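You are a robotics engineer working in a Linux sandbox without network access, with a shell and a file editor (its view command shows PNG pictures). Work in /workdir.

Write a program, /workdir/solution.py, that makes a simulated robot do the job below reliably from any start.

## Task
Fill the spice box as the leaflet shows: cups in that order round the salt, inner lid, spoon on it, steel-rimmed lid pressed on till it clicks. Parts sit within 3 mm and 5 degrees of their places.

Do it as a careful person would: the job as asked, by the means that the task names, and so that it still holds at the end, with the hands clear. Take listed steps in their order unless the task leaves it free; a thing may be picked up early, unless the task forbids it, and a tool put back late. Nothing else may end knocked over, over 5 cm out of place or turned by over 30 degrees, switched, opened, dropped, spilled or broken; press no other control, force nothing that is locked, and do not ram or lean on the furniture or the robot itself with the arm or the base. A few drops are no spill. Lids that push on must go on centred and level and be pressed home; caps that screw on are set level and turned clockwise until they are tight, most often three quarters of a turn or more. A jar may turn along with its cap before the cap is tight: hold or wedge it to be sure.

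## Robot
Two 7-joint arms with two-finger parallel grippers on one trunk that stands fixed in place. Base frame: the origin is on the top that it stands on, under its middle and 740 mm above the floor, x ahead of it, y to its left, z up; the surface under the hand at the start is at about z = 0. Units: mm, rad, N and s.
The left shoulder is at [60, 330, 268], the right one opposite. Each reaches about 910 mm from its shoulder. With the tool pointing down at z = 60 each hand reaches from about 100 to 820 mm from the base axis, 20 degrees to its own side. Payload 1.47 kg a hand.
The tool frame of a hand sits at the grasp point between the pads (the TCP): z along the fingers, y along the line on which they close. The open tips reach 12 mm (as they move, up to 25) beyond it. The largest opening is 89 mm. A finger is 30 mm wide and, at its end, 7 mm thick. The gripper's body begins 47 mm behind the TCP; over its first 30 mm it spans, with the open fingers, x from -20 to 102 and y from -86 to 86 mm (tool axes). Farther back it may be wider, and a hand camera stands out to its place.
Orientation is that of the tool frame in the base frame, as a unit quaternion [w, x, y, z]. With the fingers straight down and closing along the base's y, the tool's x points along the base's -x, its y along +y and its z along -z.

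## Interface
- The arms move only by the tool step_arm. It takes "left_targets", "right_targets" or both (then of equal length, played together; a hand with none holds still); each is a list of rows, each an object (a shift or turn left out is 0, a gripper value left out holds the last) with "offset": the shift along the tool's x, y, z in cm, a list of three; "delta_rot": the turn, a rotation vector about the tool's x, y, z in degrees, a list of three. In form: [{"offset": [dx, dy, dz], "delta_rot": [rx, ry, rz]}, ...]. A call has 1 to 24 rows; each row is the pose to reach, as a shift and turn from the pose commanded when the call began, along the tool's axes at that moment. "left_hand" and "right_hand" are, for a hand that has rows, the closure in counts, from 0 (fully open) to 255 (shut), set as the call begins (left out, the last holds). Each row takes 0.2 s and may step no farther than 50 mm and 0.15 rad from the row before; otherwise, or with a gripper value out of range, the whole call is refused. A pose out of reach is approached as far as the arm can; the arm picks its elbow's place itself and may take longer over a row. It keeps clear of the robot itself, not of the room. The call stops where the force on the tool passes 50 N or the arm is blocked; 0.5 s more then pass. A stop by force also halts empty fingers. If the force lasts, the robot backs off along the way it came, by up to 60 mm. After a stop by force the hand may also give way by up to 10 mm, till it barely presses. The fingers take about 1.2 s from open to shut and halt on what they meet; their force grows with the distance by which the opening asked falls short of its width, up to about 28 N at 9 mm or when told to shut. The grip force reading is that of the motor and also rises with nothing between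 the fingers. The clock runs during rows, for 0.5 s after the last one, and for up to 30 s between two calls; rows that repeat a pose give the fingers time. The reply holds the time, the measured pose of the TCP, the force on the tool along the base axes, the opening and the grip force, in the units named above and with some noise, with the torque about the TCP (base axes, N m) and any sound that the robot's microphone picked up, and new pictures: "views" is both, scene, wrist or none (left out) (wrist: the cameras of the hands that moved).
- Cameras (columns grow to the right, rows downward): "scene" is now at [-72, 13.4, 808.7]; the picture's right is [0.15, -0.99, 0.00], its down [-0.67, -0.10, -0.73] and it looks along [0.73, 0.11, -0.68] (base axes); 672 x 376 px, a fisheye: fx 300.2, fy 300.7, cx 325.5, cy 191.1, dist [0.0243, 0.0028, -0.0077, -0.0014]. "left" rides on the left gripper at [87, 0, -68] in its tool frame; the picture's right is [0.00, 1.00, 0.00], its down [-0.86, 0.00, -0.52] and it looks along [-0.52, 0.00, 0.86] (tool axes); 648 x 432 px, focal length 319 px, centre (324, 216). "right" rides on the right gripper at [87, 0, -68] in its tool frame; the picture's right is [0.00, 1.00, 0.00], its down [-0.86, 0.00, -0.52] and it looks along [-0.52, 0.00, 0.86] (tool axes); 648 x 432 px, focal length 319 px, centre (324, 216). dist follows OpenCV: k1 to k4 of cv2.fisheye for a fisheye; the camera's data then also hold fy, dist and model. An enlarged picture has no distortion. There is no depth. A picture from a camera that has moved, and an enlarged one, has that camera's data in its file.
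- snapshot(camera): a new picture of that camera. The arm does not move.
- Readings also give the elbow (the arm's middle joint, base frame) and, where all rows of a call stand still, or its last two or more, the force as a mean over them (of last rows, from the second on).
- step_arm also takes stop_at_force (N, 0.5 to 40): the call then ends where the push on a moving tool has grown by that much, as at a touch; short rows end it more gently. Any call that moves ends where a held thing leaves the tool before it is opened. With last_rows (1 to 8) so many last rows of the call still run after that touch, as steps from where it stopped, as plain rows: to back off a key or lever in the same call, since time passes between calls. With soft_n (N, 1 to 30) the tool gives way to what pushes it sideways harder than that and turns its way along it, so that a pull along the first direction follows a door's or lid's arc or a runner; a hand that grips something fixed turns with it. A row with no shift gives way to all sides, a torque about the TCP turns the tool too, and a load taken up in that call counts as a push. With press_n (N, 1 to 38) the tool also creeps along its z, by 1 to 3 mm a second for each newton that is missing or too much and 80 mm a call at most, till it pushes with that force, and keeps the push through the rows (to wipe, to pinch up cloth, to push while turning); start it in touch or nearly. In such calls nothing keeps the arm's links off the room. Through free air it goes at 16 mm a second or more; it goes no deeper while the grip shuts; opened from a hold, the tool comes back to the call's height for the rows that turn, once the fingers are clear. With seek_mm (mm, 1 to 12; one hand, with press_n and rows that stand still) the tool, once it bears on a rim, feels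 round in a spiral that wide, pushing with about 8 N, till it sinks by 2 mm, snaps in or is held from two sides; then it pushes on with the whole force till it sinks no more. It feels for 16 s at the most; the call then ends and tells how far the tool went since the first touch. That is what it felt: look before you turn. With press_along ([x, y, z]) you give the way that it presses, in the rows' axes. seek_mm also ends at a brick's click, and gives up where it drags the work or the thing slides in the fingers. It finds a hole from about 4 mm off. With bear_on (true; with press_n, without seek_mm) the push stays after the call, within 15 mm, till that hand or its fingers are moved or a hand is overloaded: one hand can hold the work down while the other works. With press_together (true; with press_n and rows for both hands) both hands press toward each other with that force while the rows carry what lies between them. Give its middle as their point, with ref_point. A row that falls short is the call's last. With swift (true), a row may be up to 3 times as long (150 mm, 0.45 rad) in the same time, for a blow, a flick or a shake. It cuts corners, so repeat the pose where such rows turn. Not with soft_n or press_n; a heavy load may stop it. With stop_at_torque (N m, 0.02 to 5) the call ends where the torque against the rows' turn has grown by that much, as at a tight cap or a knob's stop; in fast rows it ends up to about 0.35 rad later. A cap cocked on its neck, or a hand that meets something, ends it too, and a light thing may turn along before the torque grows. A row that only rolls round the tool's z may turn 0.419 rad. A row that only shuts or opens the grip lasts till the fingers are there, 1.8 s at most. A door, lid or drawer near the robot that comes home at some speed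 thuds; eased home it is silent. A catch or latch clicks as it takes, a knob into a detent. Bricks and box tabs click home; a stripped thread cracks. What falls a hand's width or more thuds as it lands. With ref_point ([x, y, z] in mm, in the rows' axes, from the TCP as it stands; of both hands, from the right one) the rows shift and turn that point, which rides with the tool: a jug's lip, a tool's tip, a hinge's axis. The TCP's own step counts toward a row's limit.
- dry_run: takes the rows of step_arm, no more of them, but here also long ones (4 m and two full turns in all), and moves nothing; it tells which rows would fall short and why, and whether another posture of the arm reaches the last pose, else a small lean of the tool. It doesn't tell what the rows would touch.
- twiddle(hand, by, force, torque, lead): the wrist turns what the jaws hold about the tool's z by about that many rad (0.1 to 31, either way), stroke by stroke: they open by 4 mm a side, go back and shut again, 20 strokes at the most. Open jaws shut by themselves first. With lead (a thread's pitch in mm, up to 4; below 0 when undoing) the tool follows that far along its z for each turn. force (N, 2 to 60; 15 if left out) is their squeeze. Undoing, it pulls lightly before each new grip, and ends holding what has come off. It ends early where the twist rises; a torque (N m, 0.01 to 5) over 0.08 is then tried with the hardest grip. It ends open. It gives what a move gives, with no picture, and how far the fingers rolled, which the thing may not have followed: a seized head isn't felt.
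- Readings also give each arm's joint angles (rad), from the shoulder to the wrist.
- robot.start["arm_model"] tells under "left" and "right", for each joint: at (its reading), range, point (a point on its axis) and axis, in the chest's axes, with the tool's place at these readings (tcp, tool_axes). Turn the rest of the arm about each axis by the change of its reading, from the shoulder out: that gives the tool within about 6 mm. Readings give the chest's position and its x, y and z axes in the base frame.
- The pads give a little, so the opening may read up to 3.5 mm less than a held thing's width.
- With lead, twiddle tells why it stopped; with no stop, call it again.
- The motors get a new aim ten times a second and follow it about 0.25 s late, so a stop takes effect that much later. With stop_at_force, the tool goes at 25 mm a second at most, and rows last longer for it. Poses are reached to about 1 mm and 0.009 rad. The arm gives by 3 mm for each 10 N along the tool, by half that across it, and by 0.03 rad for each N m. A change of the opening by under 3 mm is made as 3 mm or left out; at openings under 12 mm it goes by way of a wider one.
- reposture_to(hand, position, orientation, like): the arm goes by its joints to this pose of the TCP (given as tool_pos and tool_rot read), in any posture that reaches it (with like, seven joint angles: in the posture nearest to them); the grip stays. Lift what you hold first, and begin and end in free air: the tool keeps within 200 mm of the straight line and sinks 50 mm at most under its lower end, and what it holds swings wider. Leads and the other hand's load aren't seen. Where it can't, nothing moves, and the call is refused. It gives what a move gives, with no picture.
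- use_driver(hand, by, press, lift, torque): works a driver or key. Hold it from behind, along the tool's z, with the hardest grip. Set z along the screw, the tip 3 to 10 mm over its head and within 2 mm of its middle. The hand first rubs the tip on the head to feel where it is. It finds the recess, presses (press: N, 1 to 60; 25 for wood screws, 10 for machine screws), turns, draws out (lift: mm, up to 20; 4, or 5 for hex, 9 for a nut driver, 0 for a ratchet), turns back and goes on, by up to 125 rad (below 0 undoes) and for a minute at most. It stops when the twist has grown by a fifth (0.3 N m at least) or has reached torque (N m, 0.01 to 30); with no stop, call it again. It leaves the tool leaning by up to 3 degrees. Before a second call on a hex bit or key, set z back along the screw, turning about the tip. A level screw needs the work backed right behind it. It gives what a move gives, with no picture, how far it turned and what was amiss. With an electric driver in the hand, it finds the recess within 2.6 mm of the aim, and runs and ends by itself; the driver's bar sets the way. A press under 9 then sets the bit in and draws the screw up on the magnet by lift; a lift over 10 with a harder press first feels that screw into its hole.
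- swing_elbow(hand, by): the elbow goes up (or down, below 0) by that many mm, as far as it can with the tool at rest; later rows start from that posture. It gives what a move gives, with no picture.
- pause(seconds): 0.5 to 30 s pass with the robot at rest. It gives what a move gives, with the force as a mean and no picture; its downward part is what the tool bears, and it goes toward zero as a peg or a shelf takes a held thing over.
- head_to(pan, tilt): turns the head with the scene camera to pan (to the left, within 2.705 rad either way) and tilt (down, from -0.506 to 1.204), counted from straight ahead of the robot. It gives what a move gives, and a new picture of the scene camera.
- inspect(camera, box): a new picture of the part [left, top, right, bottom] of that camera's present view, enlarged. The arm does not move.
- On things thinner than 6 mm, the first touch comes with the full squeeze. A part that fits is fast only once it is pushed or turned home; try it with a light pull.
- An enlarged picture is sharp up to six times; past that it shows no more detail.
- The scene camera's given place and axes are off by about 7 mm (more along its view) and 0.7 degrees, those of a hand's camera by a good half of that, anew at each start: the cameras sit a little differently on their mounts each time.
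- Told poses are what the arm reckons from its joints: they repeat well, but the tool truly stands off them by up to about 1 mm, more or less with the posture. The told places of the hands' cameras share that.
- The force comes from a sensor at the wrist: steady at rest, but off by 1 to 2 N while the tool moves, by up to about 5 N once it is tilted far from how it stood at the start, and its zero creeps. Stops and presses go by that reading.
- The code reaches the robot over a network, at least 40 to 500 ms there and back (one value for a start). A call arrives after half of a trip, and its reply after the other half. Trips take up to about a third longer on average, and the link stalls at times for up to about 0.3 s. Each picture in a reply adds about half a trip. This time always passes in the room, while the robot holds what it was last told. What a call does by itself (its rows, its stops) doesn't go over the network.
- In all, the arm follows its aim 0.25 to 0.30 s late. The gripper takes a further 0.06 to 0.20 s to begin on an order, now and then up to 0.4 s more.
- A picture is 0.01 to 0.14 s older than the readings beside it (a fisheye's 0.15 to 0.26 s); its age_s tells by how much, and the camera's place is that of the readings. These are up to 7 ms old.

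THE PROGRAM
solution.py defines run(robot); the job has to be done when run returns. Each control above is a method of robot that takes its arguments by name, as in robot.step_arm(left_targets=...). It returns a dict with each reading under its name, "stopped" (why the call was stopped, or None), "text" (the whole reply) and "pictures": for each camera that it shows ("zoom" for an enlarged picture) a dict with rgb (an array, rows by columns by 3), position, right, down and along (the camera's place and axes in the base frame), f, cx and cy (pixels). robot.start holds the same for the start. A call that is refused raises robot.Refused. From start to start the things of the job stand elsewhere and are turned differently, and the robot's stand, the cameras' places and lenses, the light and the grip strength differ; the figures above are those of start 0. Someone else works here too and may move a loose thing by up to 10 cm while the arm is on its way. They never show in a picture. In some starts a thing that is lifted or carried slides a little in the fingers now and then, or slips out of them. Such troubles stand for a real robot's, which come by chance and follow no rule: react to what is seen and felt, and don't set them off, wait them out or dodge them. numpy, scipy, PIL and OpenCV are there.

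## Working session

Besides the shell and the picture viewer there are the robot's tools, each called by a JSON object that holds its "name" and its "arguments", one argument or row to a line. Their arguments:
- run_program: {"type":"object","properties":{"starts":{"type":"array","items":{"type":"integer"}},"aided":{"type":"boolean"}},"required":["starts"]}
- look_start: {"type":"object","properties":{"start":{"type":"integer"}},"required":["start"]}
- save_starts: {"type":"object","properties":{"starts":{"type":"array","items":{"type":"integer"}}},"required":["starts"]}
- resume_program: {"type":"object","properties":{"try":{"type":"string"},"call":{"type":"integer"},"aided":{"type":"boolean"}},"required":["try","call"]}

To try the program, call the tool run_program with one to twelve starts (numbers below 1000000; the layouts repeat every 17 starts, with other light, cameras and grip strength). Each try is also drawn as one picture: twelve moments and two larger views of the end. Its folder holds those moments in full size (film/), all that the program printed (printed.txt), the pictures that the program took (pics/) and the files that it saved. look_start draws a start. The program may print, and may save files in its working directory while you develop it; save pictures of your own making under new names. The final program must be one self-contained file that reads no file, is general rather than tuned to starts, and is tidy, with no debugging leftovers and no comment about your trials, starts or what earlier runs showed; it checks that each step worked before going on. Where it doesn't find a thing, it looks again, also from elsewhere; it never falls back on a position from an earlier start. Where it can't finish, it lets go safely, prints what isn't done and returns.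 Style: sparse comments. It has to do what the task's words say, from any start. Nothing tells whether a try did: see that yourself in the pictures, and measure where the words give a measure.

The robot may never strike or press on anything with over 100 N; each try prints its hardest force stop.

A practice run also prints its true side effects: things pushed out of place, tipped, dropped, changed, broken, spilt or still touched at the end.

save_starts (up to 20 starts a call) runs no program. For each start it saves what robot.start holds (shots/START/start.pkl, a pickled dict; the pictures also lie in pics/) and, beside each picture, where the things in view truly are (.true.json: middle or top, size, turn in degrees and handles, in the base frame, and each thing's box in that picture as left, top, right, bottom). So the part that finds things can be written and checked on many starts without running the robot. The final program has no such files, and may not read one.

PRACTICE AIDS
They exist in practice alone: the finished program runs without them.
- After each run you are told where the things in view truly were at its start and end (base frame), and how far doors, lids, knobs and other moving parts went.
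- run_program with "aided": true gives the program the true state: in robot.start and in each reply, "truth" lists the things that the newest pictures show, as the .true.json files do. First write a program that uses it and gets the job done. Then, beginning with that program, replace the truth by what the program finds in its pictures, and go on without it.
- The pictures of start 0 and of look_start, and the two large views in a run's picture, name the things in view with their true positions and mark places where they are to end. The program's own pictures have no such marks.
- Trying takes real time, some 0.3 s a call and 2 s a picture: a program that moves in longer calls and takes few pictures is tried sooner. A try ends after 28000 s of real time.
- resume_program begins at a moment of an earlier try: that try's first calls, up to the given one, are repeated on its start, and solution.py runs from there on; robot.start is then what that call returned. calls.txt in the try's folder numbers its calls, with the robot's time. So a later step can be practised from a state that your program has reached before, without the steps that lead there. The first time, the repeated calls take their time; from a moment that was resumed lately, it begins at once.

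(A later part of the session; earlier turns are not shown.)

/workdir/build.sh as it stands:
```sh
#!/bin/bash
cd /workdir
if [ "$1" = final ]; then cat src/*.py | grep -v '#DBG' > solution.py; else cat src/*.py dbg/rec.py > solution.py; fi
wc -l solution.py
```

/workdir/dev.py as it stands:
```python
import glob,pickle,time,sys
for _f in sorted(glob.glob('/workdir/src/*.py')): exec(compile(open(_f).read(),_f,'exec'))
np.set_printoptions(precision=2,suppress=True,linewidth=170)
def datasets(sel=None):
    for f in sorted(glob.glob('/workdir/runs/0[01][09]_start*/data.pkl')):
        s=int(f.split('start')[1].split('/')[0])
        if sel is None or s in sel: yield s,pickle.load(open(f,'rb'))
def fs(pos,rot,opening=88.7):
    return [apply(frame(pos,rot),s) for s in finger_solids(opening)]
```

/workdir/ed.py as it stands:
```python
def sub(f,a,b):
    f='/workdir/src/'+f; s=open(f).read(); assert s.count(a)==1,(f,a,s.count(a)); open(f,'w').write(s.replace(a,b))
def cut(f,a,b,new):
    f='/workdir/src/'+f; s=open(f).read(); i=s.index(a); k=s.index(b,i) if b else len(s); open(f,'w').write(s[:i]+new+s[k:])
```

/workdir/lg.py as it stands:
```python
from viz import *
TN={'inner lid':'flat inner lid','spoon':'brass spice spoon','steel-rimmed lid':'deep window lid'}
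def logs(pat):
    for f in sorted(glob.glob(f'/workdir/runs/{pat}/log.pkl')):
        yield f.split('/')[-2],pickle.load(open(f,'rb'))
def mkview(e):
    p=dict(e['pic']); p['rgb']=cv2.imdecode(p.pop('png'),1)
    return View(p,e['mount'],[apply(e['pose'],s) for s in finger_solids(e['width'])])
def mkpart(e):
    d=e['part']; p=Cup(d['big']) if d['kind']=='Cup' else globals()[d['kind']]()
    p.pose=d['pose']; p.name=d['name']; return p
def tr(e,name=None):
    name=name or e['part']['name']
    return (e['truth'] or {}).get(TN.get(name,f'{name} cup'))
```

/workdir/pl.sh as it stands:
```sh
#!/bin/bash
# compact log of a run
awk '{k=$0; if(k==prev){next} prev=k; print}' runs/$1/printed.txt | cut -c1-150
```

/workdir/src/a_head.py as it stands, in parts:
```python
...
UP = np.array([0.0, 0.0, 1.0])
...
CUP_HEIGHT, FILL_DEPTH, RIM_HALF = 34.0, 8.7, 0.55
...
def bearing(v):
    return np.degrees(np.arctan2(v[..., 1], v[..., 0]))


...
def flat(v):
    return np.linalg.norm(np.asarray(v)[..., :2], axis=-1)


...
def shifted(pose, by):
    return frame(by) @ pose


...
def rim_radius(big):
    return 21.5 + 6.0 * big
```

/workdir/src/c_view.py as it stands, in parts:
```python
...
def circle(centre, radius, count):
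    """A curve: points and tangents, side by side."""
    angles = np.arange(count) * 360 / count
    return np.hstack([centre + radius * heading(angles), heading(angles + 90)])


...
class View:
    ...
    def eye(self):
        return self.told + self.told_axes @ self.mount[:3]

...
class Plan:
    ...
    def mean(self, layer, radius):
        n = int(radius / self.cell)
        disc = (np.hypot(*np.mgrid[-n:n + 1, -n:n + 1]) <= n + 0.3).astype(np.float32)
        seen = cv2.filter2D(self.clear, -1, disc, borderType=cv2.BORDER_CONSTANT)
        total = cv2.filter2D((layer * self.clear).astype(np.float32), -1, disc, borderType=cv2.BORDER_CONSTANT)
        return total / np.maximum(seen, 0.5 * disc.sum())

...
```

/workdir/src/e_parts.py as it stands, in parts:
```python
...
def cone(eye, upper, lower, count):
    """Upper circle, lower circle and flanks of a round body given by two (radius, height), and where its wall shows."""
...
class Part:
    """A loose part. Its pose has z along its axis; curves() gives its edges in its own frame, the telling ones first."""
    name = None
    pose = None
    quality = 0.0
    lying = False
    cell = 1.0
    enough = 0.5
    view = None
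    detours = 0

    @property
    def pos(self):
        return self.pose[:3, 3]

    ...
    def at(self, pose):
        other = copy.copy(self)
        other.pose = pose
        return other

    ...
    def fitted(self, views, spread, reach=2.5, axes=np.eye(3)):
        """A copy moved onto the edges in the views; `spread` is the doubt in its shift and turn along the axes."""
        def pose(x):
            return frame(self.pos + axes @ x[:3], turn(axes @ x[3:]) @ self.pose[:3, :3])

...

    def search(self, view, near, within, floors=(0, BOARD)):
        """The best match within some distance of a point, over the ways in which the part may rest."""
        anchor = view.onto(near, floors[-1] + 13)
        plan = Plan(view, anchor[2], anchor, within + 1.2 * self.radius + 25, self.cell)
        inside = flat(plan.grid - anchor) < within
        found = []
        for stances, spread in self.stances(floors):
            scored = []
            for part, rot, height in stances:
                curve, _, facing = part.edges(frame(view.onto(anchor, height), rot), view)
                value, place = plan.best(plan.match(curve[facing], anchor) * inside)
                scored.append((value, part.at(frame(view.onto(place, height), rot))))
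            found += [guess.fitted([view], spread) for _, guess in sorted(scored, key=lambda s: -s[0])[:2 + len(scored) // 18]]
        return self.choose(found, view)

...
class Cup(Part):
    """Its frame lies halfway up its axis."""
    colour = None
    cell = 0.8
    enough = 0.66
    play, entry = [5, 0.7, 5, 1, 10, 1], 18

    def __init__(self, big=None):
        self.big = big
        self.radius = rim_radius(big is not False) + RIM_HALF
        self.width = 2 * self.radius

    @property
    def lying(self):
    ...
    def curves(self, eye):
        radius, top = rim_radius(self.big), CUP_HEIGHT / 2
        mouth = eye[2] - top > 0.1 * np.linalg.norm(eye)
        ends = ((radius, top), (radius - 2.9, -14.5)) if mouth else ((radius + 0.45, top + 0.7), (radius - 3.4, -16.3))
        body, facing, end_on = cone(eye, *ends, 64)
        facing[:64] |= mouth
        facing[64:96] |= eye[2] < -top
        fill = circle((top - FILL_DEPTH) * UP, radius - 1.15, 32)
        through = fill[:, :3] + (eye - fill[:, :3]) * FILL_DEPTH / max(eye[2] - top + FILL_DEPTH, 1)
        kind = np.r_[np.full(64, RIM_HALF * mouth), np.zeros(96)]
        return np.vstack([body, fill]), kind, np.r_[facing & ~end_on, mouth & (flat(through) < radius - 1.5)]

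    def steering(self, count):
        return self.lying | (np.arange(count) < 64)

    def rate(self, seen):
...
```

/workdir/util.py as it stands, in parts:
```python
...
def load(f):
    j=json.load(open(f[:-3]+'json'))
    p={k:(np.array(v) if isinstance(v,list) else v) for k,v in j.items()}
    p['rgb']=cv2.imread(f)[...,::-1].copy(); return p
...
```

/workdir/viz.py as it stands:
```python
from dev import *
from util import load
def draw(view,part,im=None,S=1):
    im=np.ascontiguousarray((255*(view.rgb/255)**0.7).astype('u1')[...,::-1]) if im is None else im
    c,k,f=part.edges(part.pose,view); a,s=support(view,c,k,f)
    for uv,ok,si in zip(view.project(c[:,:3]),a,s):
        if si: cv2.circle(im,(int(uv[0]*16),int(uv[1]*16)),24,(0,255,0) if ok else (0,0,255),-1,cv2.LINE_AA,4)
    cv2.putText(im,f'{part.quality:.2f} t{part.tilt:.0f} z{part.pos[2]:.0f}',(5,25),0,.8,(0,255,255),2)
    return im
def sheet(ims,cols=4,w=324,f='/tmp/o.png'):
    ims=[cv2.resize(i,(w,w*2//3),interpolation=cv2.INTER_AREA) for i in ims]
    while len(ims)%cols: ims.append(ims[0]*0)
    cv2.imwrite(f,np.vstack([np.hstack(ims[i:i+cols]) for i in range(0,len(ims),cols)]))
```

```bash
cd /workdir && ./pl.sh 016_start16 | sed -n 1,200p | grep -v '^   spot' | cut -c1-170 | head -90
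```

```text
leaflet 0.68 [550. 148.   5.] 0
calibrate right 0.85 [339.42 -49.16  12.    -0.04] [-0.68 -4.73 -9.28 -0.24  0.25  0.1 ]
calibrate left 0.72 [339.47 -49.64  12.    -0.31] [ 3.6  -2.87 -1.    0.11  0.08  0.17]
inner lid 0.8720187306856813 [418. 195.  16.]
spoon 0.875 [ 306. -431.   12.]
steel-rimmed lid 1.0 [ 484. -354.    8.]
   turmeric [ 246. -412.   23.] 0 [  0. 210.] 0.0
   red lentil [304. 402.  21.] 23 [ 2. 96.] 2.0
   cardamom [ 507. -136.   21.] 0 [ 0. 65.] 0.0
   coriander seed [ 211. -303.   21.] 0 [ 0. 11.] 0.0
   salt [168. 211.  14.] 0 [ 1. 68.] 1.0
   chilli powder [ 163. -207.    6.] 0 [  0. 121.] 0.0
   cumin seed [503.   5.  31.] 0 [ 2. 13.] 2.0
 plan None False right 6.0 side -85 lean 27 [-1.  -0.  -0.1  2.3  0.2  1.4  0.3]
   see None [ 222.6 -517.7   21.6] 82.6 0.9
   near [ 222.6 -517.1   20.9] 82.2 0.86
   grip 42.5 [-0.3 -0.2  0.1]
   in hand [-2.3 -0.   1.2] 1.7 0.71
   down -1.8 0.0 True [0.6 0.5] [0.2, 0.3, 0.5]
   see None [ 310.2 -258.5   32.2] 0.1 0.96
      colour [ 0.08  0.17  4.96 -3.04] [ 0. 19.]
 plan None False left 11.2 side 174 lean 50 [ 1.1  0.3 -1.2  2.2  0.1  1.7  2.8]
   out of reach left hand would fall short: row 2 (row 2: the arm would meet the robot's body; short by 4.0 mm and 0.0 rad; another posture of the arm
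 plan None False left 11.4 side -6 lean 14 [ 2.1  0.4 -2.4  2.6 -3.  -1.   2.6]
   see None [163.5 375.4  21.4] 83.1 0.86
   near [162.1 375.8  20. ] 82.1 0.78
   grip 40.9 [ 0.7 -0.6 -0.2]
   in hand [ 1.5  0.2 -1.8] 0.8 0.43
   down 13.3 0.0 True [-0.2  0.8] [-0.2, -0.2, 0.7]
   in hand [ 1.2  0.1 -1. ] 1.9 0.54
   down 13.9 0.0 True [-0.8 -1. ] [-0.7, -0.4, 0.4]
   in hand [ 1.5  0.2 -1.4] 0.4 0.41
   down 13.8 0.0 True [-0.5  0.4] [-0.3, -0.3, 0.5]
Trying again: the cup does not go into its place
 plan None False left 5.1 side -6 lean 44 [ 0.5  0.4 -0.1  1.7  0.3  1.8  0.3]
   swing not clear [33. 16.  5. 25. 33. 58. 60. 62. 65. 74. 70. 54. 41. 33. 28. 29. 23. 21. 24. 31. 44. 62. 68. 84. 80.]
   swing not clear [ 33.   7. -13. -12.  -5.  -5.  17.  21.  23.  28.  33.  42.  54.  67.  80.  94.  91.  98.  96.  94. 114. 133. 152. 171. 150.]
   swing not clear [ 33.   7. -13. -18. -10.  -7.  13.  17.  20.  23.  32.  42.  54.  67.  80.  94. 101. 100. 103. 104. 114. 133. 152. 171. 187.]
 plan None False left 5.3 side -6 lean 38 [ 0.5  0.2 -0.1  1.8  0.2  1.7  0.3]
   swing not clear [33. 13.  1. 14. 25. 40. 45. 45. 46. 57. 61. 60. 51. 42. 38. 38. 42. 40. 43. 52. 65. 72. 69. 69. 73.]
   swing not clear [ 33.   7. -13. -12.  -5.  -5.  17.  21.  23.  28.  33.  42.  54.  67.  80.  94.  91.  98.  96.  94. 114. 133. 152. 171. 150.]
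   swing not clear [ 33.   7. -13. -17. -10.  -7.  13.  17.  20.  23.  32.  42.  54.  67.  80.  94.  99. 100. 103. 104. 114. 133. 152. 171. 187.]
 plan None False right 5.4 side -6 lean 44 [ 0.7  0.7 -0.   1.1  0.6  1.8  0.8]
   swing not clear [ 33.   8. -10.   4.   8.  24.  37.  34.  44.  55.  45.  44.  52.  68.  94. 113. 136. 147. 165. 185. 204. 215. 193. 187. 161.]
   swing not clear [ 33.   7. -13. -12.  -5.  -5.  17.  21.  23.  28.  33.  42.  54.  67.  80.  94.  91.  98.  96.  94. 114. 133. 152. 171. 150.]
   swing not clear [ 33.   7. -10.   8.  11.  26.  42.  39.  48.  50.  38.  35.  40.  54.  79.  94. 115. 141. 160. 178. 197. 217. 233. 214. 200.]
   out of reach right hand would fall short: row 9, 10, 11, 12, 13, 14 (row 9: the arm would meet the other arm; short by 6.0 mm and 0.175 rad; no cle
 plan None False right 5.4 side 174 lean 44 [ 0.7  0.7 -0.   1.1  0.6  1.8 -2.4]
   out of reach right hand would fall short: row 9, 10, 11, 12, 13, 14 (row 9: the arm would meet the other arm; short by 8.0 mm and 0.192 rad; no cle
 plan None False left 5.5 side -6 lean 32 [ 0.6  0.1 -0.1  2.   0.2  1.6  0.3]
   swing not clear [33. 12. -3.  3. 18. 24. 33. 31. 31. 36. 44. 48. 49. 50. 47. 48. 54. 60. 64. 67. 74. 69. 76. 56. 68.]
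   swing not clear [ 33.   7. -13. -12.  -5.  -5.  17.  21.  23.  28.  33.  42.  54.  67.  80.  94.  91.  98.  96.  94. 114. 133. 152. 171. 150.]
   swing not clear [ 33.   7. -13. -17.  -9.  -7.  13.  17.  20.  23.  32.  42.  54.  67.  80.  94.  97. 100. 103. 101. 114. 133. 152. 171. 187.]
 plan None False right 5.8 side -6 lean 32 [ 0.8  0.5 -0.   1.5  0.4  1.6  0.8]
   swing not clear [ 33.   8. -10.   4.   8.  24.  37.  34.  44.  55.  45.  44.  52.  68.  94. 113. 136. 147. 165. 185. 204. 215. 193. 187. 161.]
   swing not clear [ 33.   7. -13. -12.  -5.  -5.  17.  21.  23.  28.  33.  42.  54.  67.  80.  94.  91.  98.  96.  94. 114. 133. 152. 171. 150.]
   swing not clear [ 33.   7. -10.   8.  11.  26.  42.  39.  48.  50.  38.  35.  40.  54.  79.  94. 115. 141. 160. 178. 197. 217. 233. 214. 200.]
   out of reach right hand would fall short: row 7, 8, 9, 10, 11, 12, 13, 14 (row 7: the arm would meet the other arm; short by 3.0 mm and 0.087 rad; 
 plan None False left 6.2 side -6 lean 20 [ 0.6 -0.2 -0.   2.2  0.2  1.4  0.4]
   swing not clear [ 33.   9. -10. -14.  -5.  -5.  14.  14.  12.   8.  11.  18.  29.  32.  36.  40.  51.  58.  67.  61.  62.  75.  55.  51.  64.]
   swing not clear [ 33.   7. -13. -12.  -5.  -5.  17.  21.  23.  28.  33.  42.  54.  67.  80.  94.  91.  98.  96.  94. 114. 133. 152. 171. 150.]
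   swing not clear [ 33.   7. -13. -16.  -8.  -7.  14.  20.  21.  25.  32.  42.  54.  67.  80.  94.  95. 100. 103.  95. 114. 133. 152. 171. 179.]
 plan None False left 5.1 side -6 lean 2 [ 0.8 -0.5 -0.   2.6  0.   1.1  0.6]
   swing not clear [ 33.  10. -11. -21. -19. -16. -14.  -3.   1.   8.  10.  16.  22.  19.  17.  23.  34.  46.  58.  59.  53.  38.  44.  56.  67.]
   swing not clear [ 33.   7. -13. -12.  -5.  -5.  17.  21.  23.  28.  33.  42.  54.  67.  80.  94.  91.  98.  96.  94. 114. 133. 152. 171. 150.]
   swing not clear [ 33.   7. -13. -13.  -6.  -6.  17.  21.  23.  28.  33.  42.  54.  67.  80.  94.  91.  99.  97.  94. 114. 133. 152. 171. 154.]
 plan None False right 5.3 side 174 lean 2 [ 1.1  0.1 -0.   1.9  0.   1.1 -2. ]
   swing not clear [ 33.   8. -10.   4.   8.  24.  37.  34.  44.  55.  45.  44.  52.  68.  94. 113. 136. 147. 165. 185. 204. 215. 193. 187. 161.]
   swing not clear [ 33.   7. -13. -12.  -5.  -5.  17.  21.  23.  28.  33.  42.  54.  67.  80.  94.  91.  98.  96.  94. 114. 133. 152. 171. 150.]
   swing not clear [ 33.   7. -10.   8.  11.  26.  42.  39.  48.  50.  38.  35.  40.  54.  79.  94. 115. 141. 160. 178. 197. 217. 233. 214. 200.]
   refused right [279. 119. 210.] [ 1.1  0.1 -0.   1.9  0.   1.1 -2. ] it found no way there; nothing moved
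 plan None False right 5.3 side -6 lean 2 [ 1.1  0.1 -0.   1.9  0.   1.1  1.2]
   refused right [279. 119. 210.] [ 1.1  0.1 -0.   1.9  0.   1.1  1.2] it found no way there; nothing moved
 plan None False left 5.5 side -6 lean 4 [ 0.8 -0.6  0.   2.7 -0.   1.1  0.7]
   swing not clear [ 33.  10. -14. -25. -17. -11.  -3.  -3.  -0.   5.   8.  13.  21.  31.  38.  34.  40.  53.  63.  55.  50.  38.  49.  58.  66.]
   swing not clear [ 33.   7. -13. -12.  -5.  -5.  17.  21.  23.  28.  33.  42.  54.  67.  80.  94.  91.  98.  96.  94. 114. 133. 152. 171. 150.]
Trying again: no way to take the cup
 plan None False left 5.1 side -6 lean 44 [ 0.5  0.4 -0.1  1.7  0.3  1.8  0.3]
   swing not clear [33. 16.  5. 25. 33. 58. 60. 62. 65. 74. 70. 54. 41. 33. 28. 29. 23. 21. 24. 31. 44. 62. 68. 84. 80.]
   swing not clear [ 33.   7. -13. -12.  -5.  -5.  17.  21.  23.  28.  33.  42.  54.  67.  80.  94.  91.  98.  96.  94. 114. 133. 152. 171. 150.]
   swing not clear [ 33.   7. -13. -18. -10.  -7.  13.  17.  20.  23.  32.  42.  54.  67.  80.  94. 101. 100. 103. 104. 114. 133. 152. 171. 187.]
 plan None False left 5.3 side -6 lean 38 [ 0.5  0.2 -0.1  1.8  0.2  1.7  0.3]
   swing not clear [33. 13.  1. 14. 25. 40. 45. 45. 46. 57. 61. 60. 51. 42. 38. 38. 42. 40. 43. 52. 65. 72. 69. 69. 73.]
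   swing not clear [ 33.   7. -13. -12.  -5.  -5.  17.  21.  23.  28.  33.  42.  54.  67.  80.  94.  91.  98.  96.  94. 114. 133. 152. 171. 150.]
   swing not clear [ 33.   7. -13. -17. -10.  -7.  13.  17.  20.  23.  32.  42.  54.  67.  80.  94.  99. 100. 103. 104. 114. 133. 152. 171. 187.]
 plan None False right 5.4 side -6 lean 44 [ 0.7  0.7 -0.   1.1  0.6  1.8  0.8]
   swing not clear [ 33.   8. -10.   4.   8.  24.  37.  34.  44.  55.  45.  44.  52.  68.  94. 113. 136. 147. 165. 185. 204. 215. 193. 187. 161.]
   swing not clear [ 33.   7. -13. -12.  -5.  -5.  17.  21.  23.  28.  33.  42.  54.  67.  80.  94.  91.  98.  96.  94. 114. 133. 152. 171. 150.]
   swing not clear [ 33.   7. -10.   8.  11.  26.  42.  39.  48.  50.  38.  35.  40.  54.  79.  94. 115. 141. 160. 178. 197. 217. 233. 214. 200.]
   out of reach right hand would fall short: row 9, 10, 11, 12, 13, 14 (row 9: the arm would meet the other arm; short by 6.0 mm and 0.175 rad; no cle
```

```bash
cd /workdir && ./pl.sh 016_start7 | grep -n -A32 'DONE salt' | cut -c1-170; grep -h '   down' runs/016_start*/printed.txt | awk '{print $2,$3,$4}' | sort | uniq -c | sort -k2 -n | tail -30; head -5 runs/016_start7/calls.txt
```

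```text
48:DONE salt 131.9 [0. 0. 0.]
49- plan urad dal True right 2.4 side -45 lean 12 [-0.5 -0.6 -0.   2.8  0.   1.2  0.3]
50-   out of reach right hand would fall short: row 13, 14 (row 13: the arm would meet the robot's body; short by 5.0 mm and 0.768 rad; another posture o
51- plan urad dal True right 2.5 side 105 lean 12 [-0.6 -0.7 -0.1  2.8  0.1  1.2 -2.5]
52-   see urad dal [ 250.9 -419.5   29.8] 0.0 1.0
53-      colour [ 0.03  0.16  5.21 -3.13] [ 1. 31.]
54-   near [ 250.8 -419.4   30.3] 0.1 0.89
55-   grip 42.0 [ 0.3  0.8 -0.1]
56-   in hand [ 2.3  0.7 -2.7] 2.2 0.66
57-   box 0.82 [ 340.98 -150.4    12.29   -0.01]
58-   down 17.1 0.0 True [0.8 0.1] [0.1, -0.3, 0.3]
59-   in hand [0.4 0.6 0. ] 0.6 0.68
60-   box 0.87 [ 340.96 -150.23   11.95    0.01]
61-   down 17.2 0.0 True [0.3 0.3] [-0.1, -0.2, 0.1]
62-   in hand [ 0.3  0.1 -0.1] 0.6 0.7
63-   box 0.87 [ 341.13 -149.92   11.93   -0.05]
64-   down 17.6 0.0 True [1.2 0.1] [0.0, -0.1, 0.0]
65-Trying again: the urad dal does not go into its place
66- plan urad dal True right 0.7 side 135 lean 0 [ 0.8 -0.5 -0.   2.5  0.   1.1 -1.6]
67-   see urad dal [ 293.7 -102.4   31.9] 0.4 0.93
68-      colour [ 0.03  0.16  5.19 -3.03] [ 1. 30.]
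69-DONE urad dal 184.1 [ 0.3 -0.3 -1. ]
70- plan chilli powder True right 4.6 side 120 lean 0 [ 1.3  0.2 -0.   2.   0.   1.  -0.8]
71-   refused right [204. 166. 160.] [ 1.3  0.2 -0.   2.   0.   1.  -0.8] it found no way there; nothing moved
72- plan chilli powder True right 4.6 side 135 lean 0 [ 1.3  0.2 -0.   2.   0.   1.  -1.1]
73-   refused right [204. 166. 160.] [ 1.3  0.2 -0.   2.   0.   1.  -1.1] it found no way there; nothing moved
74- plan chilli powder True left 6.9 side 90 lean 12 [ 1.  -0.6  0.   2.8 -0.1  1.2  2.6]
75-   see chilli powder [203.1 167.   27.4] 0.0 0.9
76-      colour [ 0.94  0.12  3.8  -4.24] [  1. 121.]
77-   near [203.2 167.   27.2] 0.1 0.81
78-   grip 42.3 [ 0.2 -0.1 -0.4]
79-   in hand [ 0.9  0.3 -1.1] 1.1 0.85
80-   box 0.74 [ 340.03 -149.97   12.5     0.26]
      1 0.8 9.6 False
      2 0.8 0.0 True
      1 0.9 8.5 True
      1 0.9 9.6 False
      2 1.0 0.0 True
      1 1.1 0.0 True
      1 1.1 8.8 True
      1 1.2 0.0 True
      1 1.3 0.0 True
      1 1.4 0.0 True
      1 1.8 0.0 True
      1 1.9 0.0 True
      1 2.0 0.0 True
      1 2.2 0.0 True
      2 2.3 0.0 True
      1 2.5 0.0 True
      1 2.6 0.0 True
      1 2.7 0.0 True
      1 2.9 0.0 True
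      1 3.1 0.0 True
      1 3.6 0.0 True
      1 9.9 0.0 True
      1 13.3 0.0 True
      1 13.5 0.0 True
      1 13.8 0.0 True
      1 13.9 0.0 True
      1 15.0 0.0 True
      1 17.1 0.0 True
      1 17.2 0.0 True
      1 17.6 0.0 True
1 0.9 s step_arm
2 2.1 s step_arm
3 6.0 s reposture_to
4 8.1 s reposture_to
5 8.3 s snapshot
```

```bash
cd /workdir && cat > t17.py <<'E'
from lg import *
for r,L in logs(sys.argv[1]):
    ims=[]
    for e in L:
        if e['stack'][:2]==['look','set_down'] and (e['part']['name'] or 'None').startswith(sys.argv[2]):
            v=mkview(e); p=mkpart(e); t=tr(e,sys.argv[3] if len(sys.argv)>3 else None)
            print(e['t'],e['hand'],'tool',e['pose'][:3,3],'z',e['pose'][:3,2],'y',e['pose'][:3,1],'part',p.pos,p.pose[:3,2],'truth',t and (t['centre'],t['tilt']),'box',e['box'],tr(e,'x') )
            ims.append(draw(v,p))
    sheet(ims[:4],2,648)
E
python3 t17.py 016_start7 urad; python3 - <<'E'
import pickle
L=pickle.load(open('/workdir/runs/016_start7/log.pkl','rb'))
for e in L:
    if e['truth'] and 'round spice box' in e['truth'] and 135<e['t']<185: print(e['t'],e['stack'][:3],e['truth']['round spice box']['centre'],e['truth'].get('urad dal cup',{}).get('centre'))
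E
```

```text
157.8 right tool [ 296.3 -105.2  129.8] z [-0.14  0.15 -0.98] y [0.71 0.7  0.  ] part [ 293.66 -103.62   98.18] [ 0.   -0.01  1.  ] truth ([295.0, -103.0, 97.0], 0) box [ 340.83 -149.87   12.5    -0.11] None
163.2 right tool [ 294.4 -105.7  126. ] z [-0.11  0.13 -0.99] y [0.7  0.71 0.01] part [ 292.1  -103.08   97.33] [0. 0. 1.] truth ([294.0, -105.0, 93.0], 2) box [ 340.98 -150.4    12.29   -0.01] None
168.4 right tool [ 294.9 -106.7  125.6] z [-0.1   0.13 -0.99] y [0.71 0.71 0.02] part [ 293.15 -103.52   96.91] [-0.    0.01  1.  ] truth ([295.0, -105.0, 93.0], 3) box [ 340.96 -150.23   11.95    0.01] None
142.9 ['look', 'locate', 'shift'] [340.0, -150.0, 37.0] [250.0, -420.0, 29.0]
142.9 ['zoom', 'recognise', 'locate'] [340.0, -150.0, 37.0] [250.0, -420.0, 29.0]
145.6 ['look', 'take', 'shift'] [340.0, -150.0, 37.0] [250.0, -420.0, 29.0]
145.6 ['zoom', 'take', 'shift'] [340.0, -150.0, 37.0] [250.0, -420.0, 29.0]
157.8 ['look', 'set_down', 'shift'] [340.0, -150.0, 37.0] [295.0, -103.0, 97.0]
163.2 ['look', 'set_down', 'shift'] [340.0, -150.0, 37.0] [294.0, -105.0, 93.0]
168.4 ['look', 'set_down', 'shift'] [340.0, -150.0, 37.0] [295.0, -105.0, 93.0]
184.1 ['look', 'locate', 'shift'] [340.0, -150.0, 37.0] [293.0, -102.0, 33.0]
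184.1 ['zoom', 'recognise', 'locate'] [340.0, -150.0, 37.0] [293.0, -102.0, 33.0]
```

View /tmp/o.png

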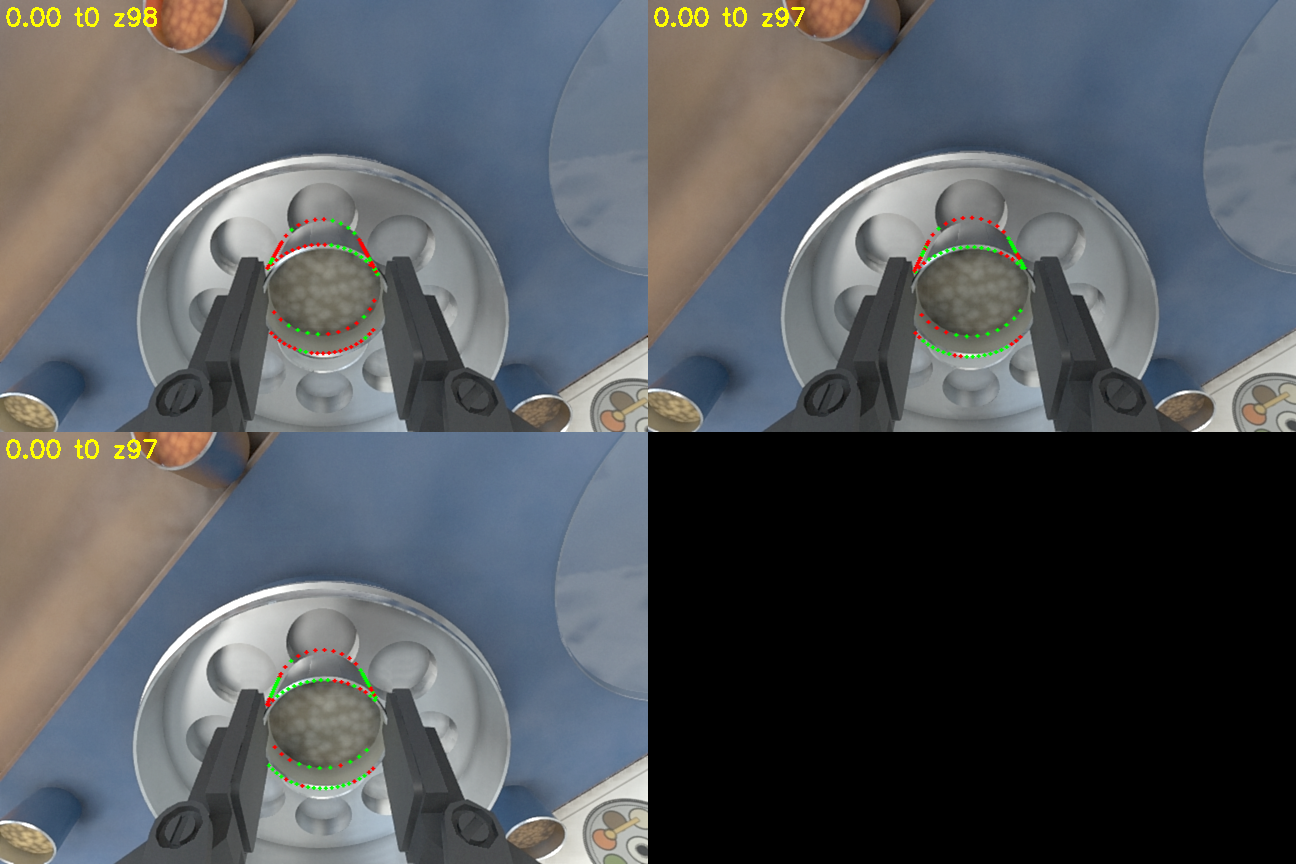

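```bash
cd /workdir && cat > t18.py <<'E'
from lg import *
import dev
D=[]
for r,L in logs('016_*'):
    seen=set()
    for e in L:
        if e['stack'][:2]==['look','set_down'] and e['part']['kind']=='Cup' and e['part']['name'] and tr(e) and e['part']['name'] not in seen:
            seen.add(e['part']['name']); D.append((r,e,mkview(e)))
print(len(D))
def mk(dr,zb,fr,fd):
    def curves(self, eye):
        radius, top = rim_radius(self.big), CUP_HEIGHT / 2
        mouth = eye[2] - top > 0.1 * np.linalg.norm(eye)
        ends = ((radius, top), (radius - dr, zb))
        body, facing, end_on = cone(eye, *ends, 64)
        facing[:64] |= mouth
        facing[64:96] |= eye[2] < -top
        fill = circle((top - fd) * UP, radius - fr, 32)
        through = fill[:, :3] + (eye - fill[:, :3]) * fd / max(eye[2] - top + fd, 1)
        kind = np.r_[np.full(64, RIM_HALF * mouth), np.zeros(96)]
        return np.vstack([body, fill]), kind, np.r_[facing & ~end_on, mouth & (flat(through) < radius - 1.5)]
    return curves
def test(label,play,steer,reach=4,slide=np.zeros(3),**k):
    Cup.curves=mk(**{**dict(dr=2.9,zb=-14.5,fr=1.15,fd=8.7),**k}); Cup.steering=lambda s,n:steer(np.arange(n))
    A=[]
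    for r,e,v in D:
        p=mkpart(e); t=tr(e); R=e['pose'][:3,:3]
        p0=p.pos.copy(); p.pose=shifted(p.pose,R@slide)
        f=p.fitted([v],play,reach,R)
        foot=f.pos-17*f.pose[:3,2]
        A.append(np.r_[(f.pos-t['centre'])@R,f.tilt,f.quality,(p0-t['centre'])@R])
    A=np.array(A); print(label,k,'mean',A.mean(0)[:5].round(2),'sd',A.std(0)[:5].round(2),'max',abs(A).max(0)[:4].round(1)); return A
if __name__=='__main__':
    A=test('rim',[5,.7,5,1,10,1],lambda i:i<64); print(A.mean(0)[5:],A.std(0)[5:],abs(A).max(0)[5:])
    test('body',[5,.7,5,1,10,1],lambda i:i<128)
    test('all',[5,.7,5,1,10,1],lambda i:i<999)
    test('all',[2,.5,2,1,3,1],lambda i:i<999)
    for dr,zb in [(2.9,-13.5),(2.9,-15.5),(2.4,-14.5),(3.4,-14.5),(3.4,-15.5),(2.4,-13.5)]:
        test('all',[2,.5,2,1,3,1],lambda i:i<999,dr=dr,zb=zb)
E
time python3 t18.py
```

```text
59
rim {} mean [ 0.24  0.19 -0.37  1.37  0.8 ] sd [1.25 0.59 1.04 0.91 0.11] max [3.1 1.3 3.7 3.6]
[ 0.81  0.05 -0.67] [0.75 0.59 0.87] [2.39 1.41 2.6 ]
body {} mean [ 1.02  0.12 -0.98  0.77  0.84] sd [0.85 0.63 0.83 0.44 0.09] max [2.8 1.8 3.3 2.2]
all {} mean [ 0.88  0.12 -0.6   0.56  0.85] sd [0.82 0.64 0.55 0.27 0.08] max [2.8 1.9 1.9 1.4]
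all {} mean [ 0.87  0.12 -0.6   0.57  0.84] sd [0.79 0.63 0.56 0.3  0.08] max [2.7 1.8 2.  1.6]
all {'dr': 2.9, 'zb': -13.5} mean [ 1.26  0.12 -0.87  0.51  0.83] sd [0.79 0.63 0.53 0.28 0.07] max [3.  1.9 2.  1.5]
all {'dr': 2.9, 'zb': -15.5} mean [ 0.37  0.13 -0.25  0.81  0.85] sd [0.75 0.62 0.6  0.36 0.07] max [1.9 1.8 2.  1.8]
all {'dr': 2.4, 'zb': -14.5} mean [-0.02  0.1   0.08  1.01  0.85] sd [0.78 0.61 0.55 0.42 0.07] max [1.7 1.8 1.3 2.2]
all {'dr': 3.4, 'zb': -14.5} mean [ 1.88  0.13 -1.4   0.57  0.84] sd [0.77 0.64 0.56 0.32 0.08] max [3.8 1.9 2.9 2. ]
all {'dr': 3.4, 'zb': -15.5} mean [ 1.39  0.13 -1.05  0.51  0.84] sd [0.77 0.62 0.56 0.27 0.08] max [2.8 1.9 2.7 1.6]
all {'dr': 2.4, 'zb': -13.5} mean [ 0.41  0.08 -0.23  0.79  0.83] sd [0.82 0.62 0.57 0.41 0.07] max [2.3 1.9 1.4 2.2]
real	0m14.470s
user	0m14.438s
sys	0m0.228s
```

```bash
cd /workdir && cat > t19.py <<'E'
from t18 import *
al=lambda i:i<999
k=dict(dr=2.6,zb=-15)
test('all',[3,.5,3,1,4,1],al,**k)
test('all',[3,.5,3,1,4,1],al,2.5,**k)
test('all',[3,.5,3,1,4,1],al,6,**k)
for s in ([0,0,-3],[0,0,-6],[3,0,0],[-3,0,0],[5,0,0],[-5,0,0]):
    test(str(s),[3,.5,3,1,4,1],al,4,np.array(s,float),**k)
    test(str(s)+'r6',[3,.5,3,1,4,1],al,6,np.array(s,float),**k)
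E
time python3 t19.py
```

```text
59
all {'dr': 2.6, 'zb': -15} mean [0.03 0.11 0.03 0.98 0.85] sd [0.81 0.61 0.58 0.39 0.08] max [1.8 1.8 1.4 2.1]
all {'dr': 2.6, 'zb': -15} mean [0.03 0.11 0.05 0.98 0.85] sd [0.82 0.61 0.59 0.39 0.08] max [2.3 1.8 1.4 2.1]
all {'dr': 2.6, 'zb': -15} mean [0.04 0.11 0.01 1.   0.85] sd [0.81 0.61 0.6  0.43 0.08] max [1.8 1.8 1.4 2.5]
[0, 0, -3] {'dr': 2.6, 'zb': -15} mean [ 0.65  0.04 -1.01  1.4   0.81] sd [1.44 0.61 1.82 0.79 0.12] max [5.1 1.8 6.4 3.6]
[0, 0, -3]r6 {'dr': 2.6, 'zb': -15} mean [ 0.66  0.05 -0.99  1.35  0.81] sd [1.55 0.62 1.97 0.78 0.12] max [5.3 1.8 7.  3.3]
[0, 0, -6] {'dr': 2.6, 'zb': -15} mean [ 2.23 -0.01 -6.41  4.37  0.59] sd [1.66 0.61 2.54 2.53 0.1 ] max [ 7.1  1.3 11.9  9.8]
[0, 0, -6]r6 {'dr': 2.6, 'zb': -15} mean [ 1.62 -0.02 -3.33  2.9   0.74] sd [1.83 0.63 3.17 2.41 0.13] max [ 5.4  1.8  9.2 10.9]
[3, 0, 0] {'dr': 2.6, 'zb': -15} mean [ 0.37  0.04 -0.29  1.02  0.83] sd [1.31 0.61 1.03 0.45 0.09] max [4.2 1.8 3.4 2.6]
[3, 0, 0]r6 {'dr': 2.6, 'zb': -15} mean [ 0.31  0.06 -0.24  1.    0.83] sd [1.27 0.6  0.99 0.44 0.09] max [4.5 1.8 3.4 2.6]
[-3, 0, 0] {'dr': 2.6, 'zb': -15} mean [ 0.01  0.12 -0.02  1.07  0.85] sd [0.84 0.62 0.79 0.52 0.08] max [2.2 1.8 4.  3. ]
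[-3, 0, 0]r6 {'dr': 2.6, 'zb': -15} mean [-0.03  0.11  0.08  1.01  0.85] sd [0.79 0.61 0.57 0.4  0.07] max [1.7 1.8 1.4 2.1]
[5, 0, 0] {'dr': 2.6, 'zb': -15} mean [ 1.9   0.   -1.14  1.47  0.74] sd [2.44 0.64 2.18 1.08 0.16] max [7.3 2.  6.9 5.4]
[5, 0, 0]r6 {'dr': 2.6, 'zb': -15} mean [ 0.51  0.03 -0.42  1.05  0.83] sd [1.48 0.61 1.15 0.49 0.09] max [5.  1.8 3.6 2.6]
[-5, 0, 0] {'dr': 2.6, 'zb': -15} mean [-0.53  0.04 -0.62  1.95  0.74] sd [1.31 0.61 1.56 1.69 0.19] max [4.  1.8 5.  8.7]
[-5, 0, 0]r6 {'dr': 2.6, 'zb': -15} mean [-0.02  0.14 -0.21  1.36  0.84] sd [0.95 0.64 1.28 1.32 0.1 ] max [2.4 1.8 7.  8.4]
real	0m23.303s
user	0m23.296s
sys	0m0.208s
```

```bash
cd /workdir && python3 - <<'E'
from ed import *
sub('e_parts.py',"(radius - 2.9, -14.5)","(radius - 2.6, -15.0)")
sub('e_parts.py',"""        return self.lying | (np.arange(count) < 64)
""","""        return (self.lying or self.held) | (np.arange(count) < 64)
""")
sub('e_parts.py',"    lying = False\n","    lying = held = False\n")
sub('e_parts.py',"play, entry = [5, 0.7, 5, 1, 10, 1], 18","play, entry = [3, 0.5, 3, 1, 4, 1], 18")
sub('e_parts.py',"""    def search(self, view, near""","""    def in_hand(self, view, axes):
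        \"\"\"The best fit of a held part, which may have slid between the pads.\"\"\"
        found = []
        for slide in itertools.product((0, -4, 4), (0,), (0, 4, 8)):
            guess = self.at(shifted(self.pose, axes @ slide))
            guess.held = True
            found.append(guess.fitted([view], self.play, 4, axes))
        return max(found, key=lambda part: part.quality - 0.025 * np.linalg.norm(part.pos - self.pos))

    def search(self, view, near""")
E
./build.sh; cat dev.py | head -20; cat > t20.py <<'E'
from lg import *
ims=[]
for kind in sys.argv[2:]:
  D=[]
  for r,L in logs(sys.argv[1]):
    seen=set()
    for e in L:
        if e['stack'][:2]==['look','set_down'] and e['part']['kind']==kind and e['part']['name'] and tr(e) and e['part']['name'] not in seen:
            seen.add(e['part']['name']); D.append((r,e,mkview(e)))
  for slide in ([0,0,0],[0,0,-3],[0,0,-6],[4,0,0],[-4,0,-2]):
    A=[]
    for r,e,v in D:
        p=mkpart(e); t=tr(e); R=e['pose'][:3,:3]; p0=p.pos.copy(); p.pose=shifted(p.pose,R@np.array(slide,float))
        f=p.in_hand(v,R); c=np.array(t['centre'])-UP*{'Cup':0,'Spoon':5.5,'InnerLid':10.5,'OuterLid':24}[kind]
        A.append(np.r_[(f.pos-c)@R,f.tilt,f.quality,(p0-c)@R])
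        if kind!='Cup' and not any(slide): print(r,A[-1].round(1),t['tilt'],t.get('yaw',t.get('turn')),round(bearing(f.pose[:3,0]),1),round(bearing(p.pose[:3,0]),1)); ims.append(draw(v,f))
    A=np.array(A); print(kind,slide,'mean',A.mean(0)[:5].round(2),'sd',A.std(0)[:5].round(2),'max',abs(A).max(0)[:4].round(1))
if ims: sheet(ims[:6],3,648)
E
time python3 t20.py '016_*' Cup Spoon InnerLid OuterLid
```

```text
1499 solution.py
import glob,pickle,time,sys
for _f in sorted(glob.glob('/workdir/src/*.py')): exec(compile(open(_f).read(),_f,'exec'))
np.set_printoptions(precision=2,suppress=True,linewidth=170)
def datasets(sel=None):
    for f in sorted(glob.glob('/workdir/runs/0[01][09]_start*/data.pkl')):
        s=int(f.split('start')[1].split('/')[0])
        if sel is None or s in sel: yield s,pickle.load(open(f,'rb'))
def fs(pos,rot,opening=88.7):
    return [apply(frame(pos,rot),s) for s in finger_solids(opening)]
Cup [0, 0, 0] mean [-0.01  0.13  0.06  1.01  0.86] sd [0.84 0.62 0.62 0.52 0.07] max [2.5 1.8 1.6 3.2]
Cup [0, 0, -3] mean [ 0.08  0.11 -0.03  0.99  0.86] sd [0.82 0.61 0.72 0.42 0.06] max [1.9 1.8 2.7 2.1]
Cup [0, 0, -6] mean [ 0.22  0.11 -0.29  1.09  0.86] sd [0.87 0.62 1.12 0.54 0.07] max [2.8 1.8 6.  3.1]
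Cup [4, 0, 0] mean [ 0.09  0.1  -0.02  0.95  0.85] sd [0.79 0.61 0.66 0.37 0.07] max [1.8 1.8 2.5 2.1]
Cup [-4, 0, -2] mean [-0.05  0.12  0.08  1.05  0.86] sd [0.79 0.62 0.67 0.46 0.07] max [1.8 1.8 1.7 2.6]
016_start3 [-1.5  0.   0.8  0.7  0.6 -0.1 -0.2  1. ] 2 -90.0 -90.3 -89.9
016_start4 [-4.  -0.9  2.3  1.5  0.7 -0.4 -1.1  1. ] 3 -90.0 -89.6 -89.1
016_start5 [-3.  -0.2  2.1  0.5  0.8 -1.  -0.2  1.7] 5 -91.0 -90.9 -91.0
016_start6 [-1.8 -0.1 -0.1  0.5  0.5 -0.7 -0.1 -0.6] 1 -91.0 -91.1 -91.2
016_start7 [-2.9 -0.   1.9  1.1  0.9  0.4  0.1  0.3] 3 -90.0 -90.1 -89.8
016_start8 [-2.6 -0.5  2.7  1.1  0.7 -0.1 -0.4  1. ] 3 -90.0 -90.2 -90.5
Spoon [0, 0, 0] mean [-2.64 -0.3   1.63  0.9   0.71] sd [0.83 0.32 0.96 0.38 0.13] max [4.  0.9 2.7 1.5]
Spoon [0, 0, -3] mean [-2.01 -0.29  0.96  0.74  0.68] sd [1.04 0.33 0.85 0.3  0.11] max [3.2 0.9 2.3 1.3]
Spoon [0, 0, -6] mean [-2.05 -0.28  0.32  1.12  0.68] sd [1.01 0.33 2.39 0.95 0.13] max [3.4 0.9 4.9 3.1]
Spoon [4, 0, 0] mean [-0.01 -0.23  1.11  2.53  0.57] sd [1.14 0.4  0.84 0.87 0.11] max [2.2 1.  2.3 3.3]
Spoon [-4, 0, -2] mean [-2.44 -0.29  1.5   0.79  0.71] sd [0.96 0.32 0.84 0.33 0.12] max [3.7 0.9 2.7 1.4]
016_start3 [ 0.6 -0.7 -0.   0.2  0.8  0.9 -0.3  0.1] 0 53.0 -40.1 -40.1
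016_start4 [ 1.  -1.3 -0.4  0.3  0.9  2.1 -1.1 -0.3] 0 -120.0 -30.0 -30.0
016_start5 [ 0.1 -0.4 -1.   0.7  0.9  0.5  0.2 -1. ] 1 -120.0 -30.1 -30.1
016_start6 [ 1.2  1.2 -1.   0.6  1.   0.3  0.2 -1.4] 0 -130.0 -40.2 -40.2
016_start7 [ 0.  -0.4 -0.2  0.8  0.6  0.4 -0.4 -0.8] 1 -119.0 -29.4 -29.4
016_start8 [ 1.3 -0.  -0.4  0.5  0.9  0.7 -0.4 -0.3] 1 -130.0 -40.6 -40.6
InnerLid [0, 0, 0] mean [ 0.71 -0.27 -0.51  0.53  0.84] sd [0.48 0.76 0.38 0.21 0.1 ] max [1.3 1.3 1.  0.8]
InnerLid [0, 0, -3] mean [ 0.71 -0.26 -0.52  0.54  0.84] sd [0.48 0.76 0.38 0.21 0.1 ] max [1.3 1.3 1.  0.8]
InnerLid [0, 0, -6] mean [ 0.71 -0.26 -0.52  0.54  0.84] sd [0.49 0.76 0.38 0.21 0.1 ] max [1.3 1.3 1.  0.8]
InnerLid [4, 0, 0] mean [ 0.71 -0.26 -0.51  0.54  0.84] sd [0.49 0.76 0.38 0.21 0.1 ] max [1.3 1.3 1.  0.8]
InnerLid [-4, 0, -2] mean [ 0.71 -0.26 -0.52  0.54  0.84] sd [0.49 0.76 0.38 0.21 0.1 ] max [1.3 1.3 1.  0.8]
016_start3 [-0.2  0.8 -1.1  0.5  0.9 -0.3  0.8 -0.2] 1 -7.0 39.8 39.8
016_start4 [-1.6 -0.2 -1.4  0.5  0.9 -2.1  0.1 -0.8] 0 142.0 40.2 40.2
016_start5 [-0.2 -0.1 -0.5  0.8  0.9 -0.1  0.2  1.1] 1 25.0 40.1 40.1
016_start6 [-0.  -0.3 -0.9  0.4  0.9 -0.  -0.5  0.2] 1 77.0 49.8 49.8
016_start7 [-0.8  1.1 -0.7  0.2  0.9 -0.6  0.2 -0.1] 0 48.0 49.6 49.6
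016_start8 [-0.6 -0.3 -0.3  0.2  0.9 -1.4  0.7  1. ] 0 -42.0 50.3 50.3
OuterLid [0, 0, 0] mean [-0.56  0.17 -0.81  0.44  0.92] sd [0.55 0.55 0.36 0.21 0.02] max [1.6 1.1 1.4 0.8]
OuterLid [0, 0, -3] mean [-0.57  0.17 -0.82  0.44  0.92] sd [0.55 0.56 0.35 0.21 0.02] max [1.6 1.1 1.4 0.8]
OuterLid [0, 0, -6] mean [-0.57  0.17 -0.82  0.44  0.92] sd [0.55 0.56 0.35 0.21 0.02] max [1.6 1.1 1.4 0.8]
OuterLid [4, 0, 0] mean [-0.56  0.17 -0.81  0.43  0.92] sd [0.55 0.56 0.36 0.21 0.02] max [1.6 1.1 1.4 0.8]
OuterLid [-4, 0, -2] mean [-0.57  0.17 -0.82  0.44  0.92] sd [0.55 0.56 0.35 0.21 0.02] max [1.6 1.1 1.4 0.8]
real	1m18.439s
user	1m18.304s
sys	0m0.308s
```

View /tmp/o.png

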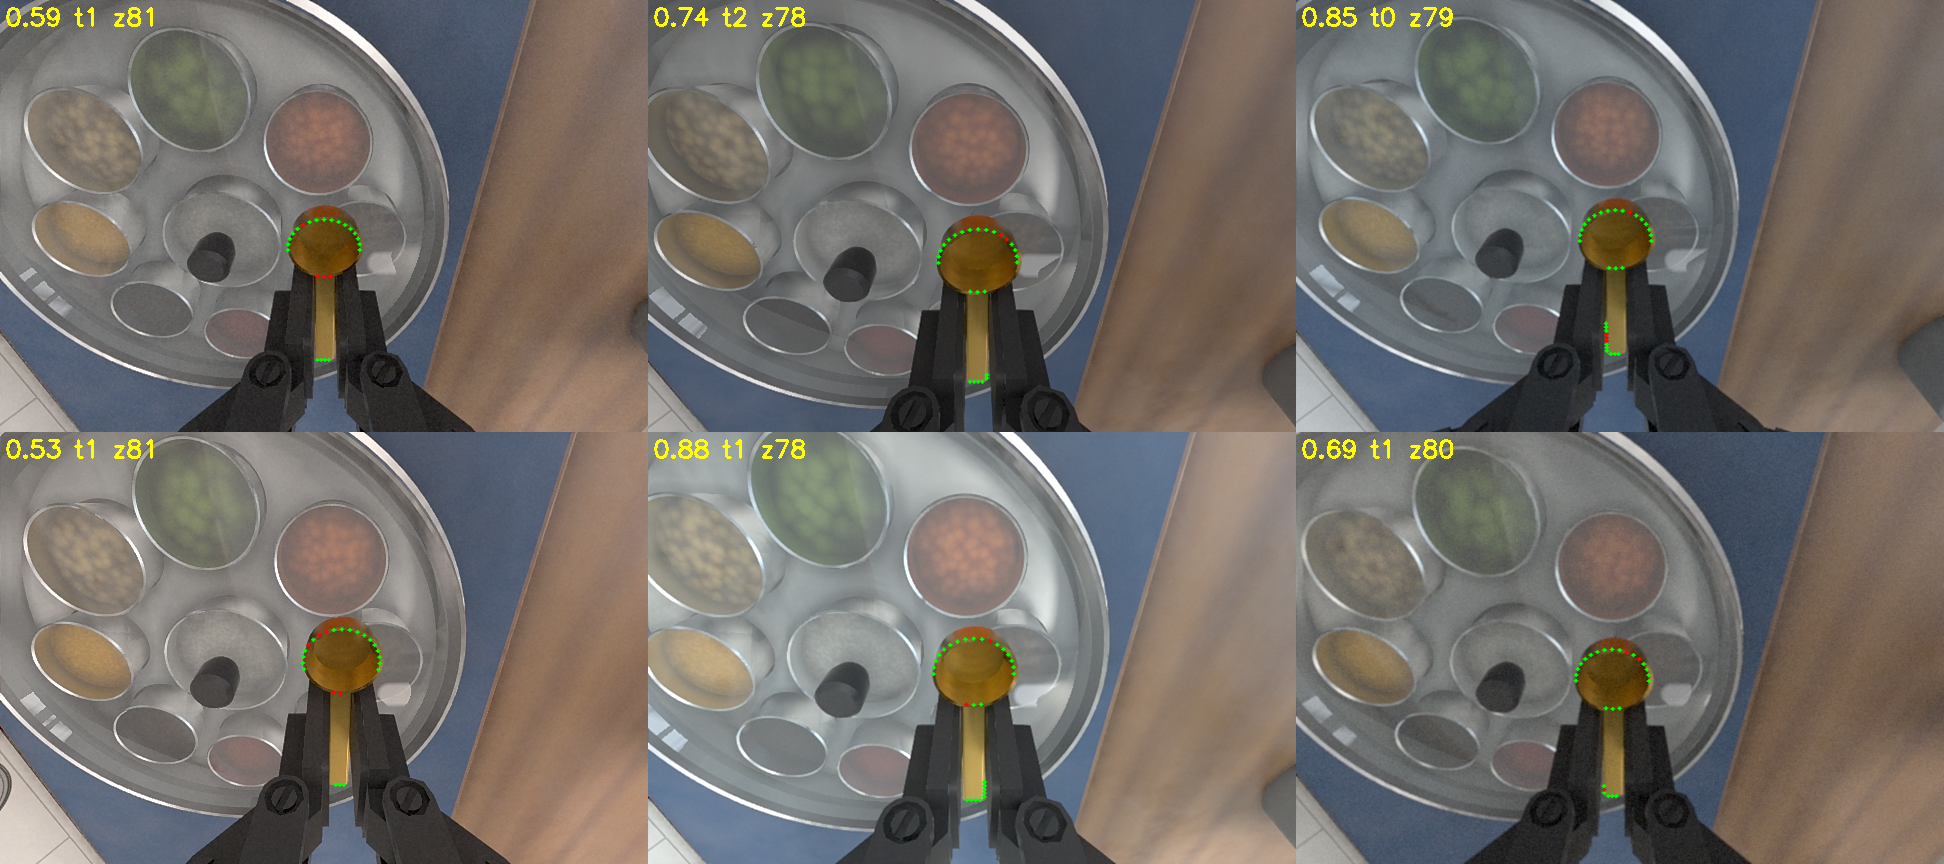

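```bash
cd /workdir && cat > t21.py <<'E'
from lg import *
ims=[]
for r,L in logs('016_start[357]'):
    for e in L:
        if e['part'] and e['part']['kind']=='Spoon' and (e['stack'][:2] in (['look','set_down'],['zoom','take'],['zoom','confirm'])):
            v=mkview(e); p=mkpart(e); im=np.ascontiguousarray((255*(v.rgb/255)**0.7).astype('u1')[...,::-1])
            if e['stack'][0]=='look': im=cv2.resize(im[185:385,174:474],(648,432),interpolation=cv2.INTER_CUBIC)
            ims.append(im)
sheet(ims[:9],3,600)
E
python3 t21.py
```

```text
(no output)
```

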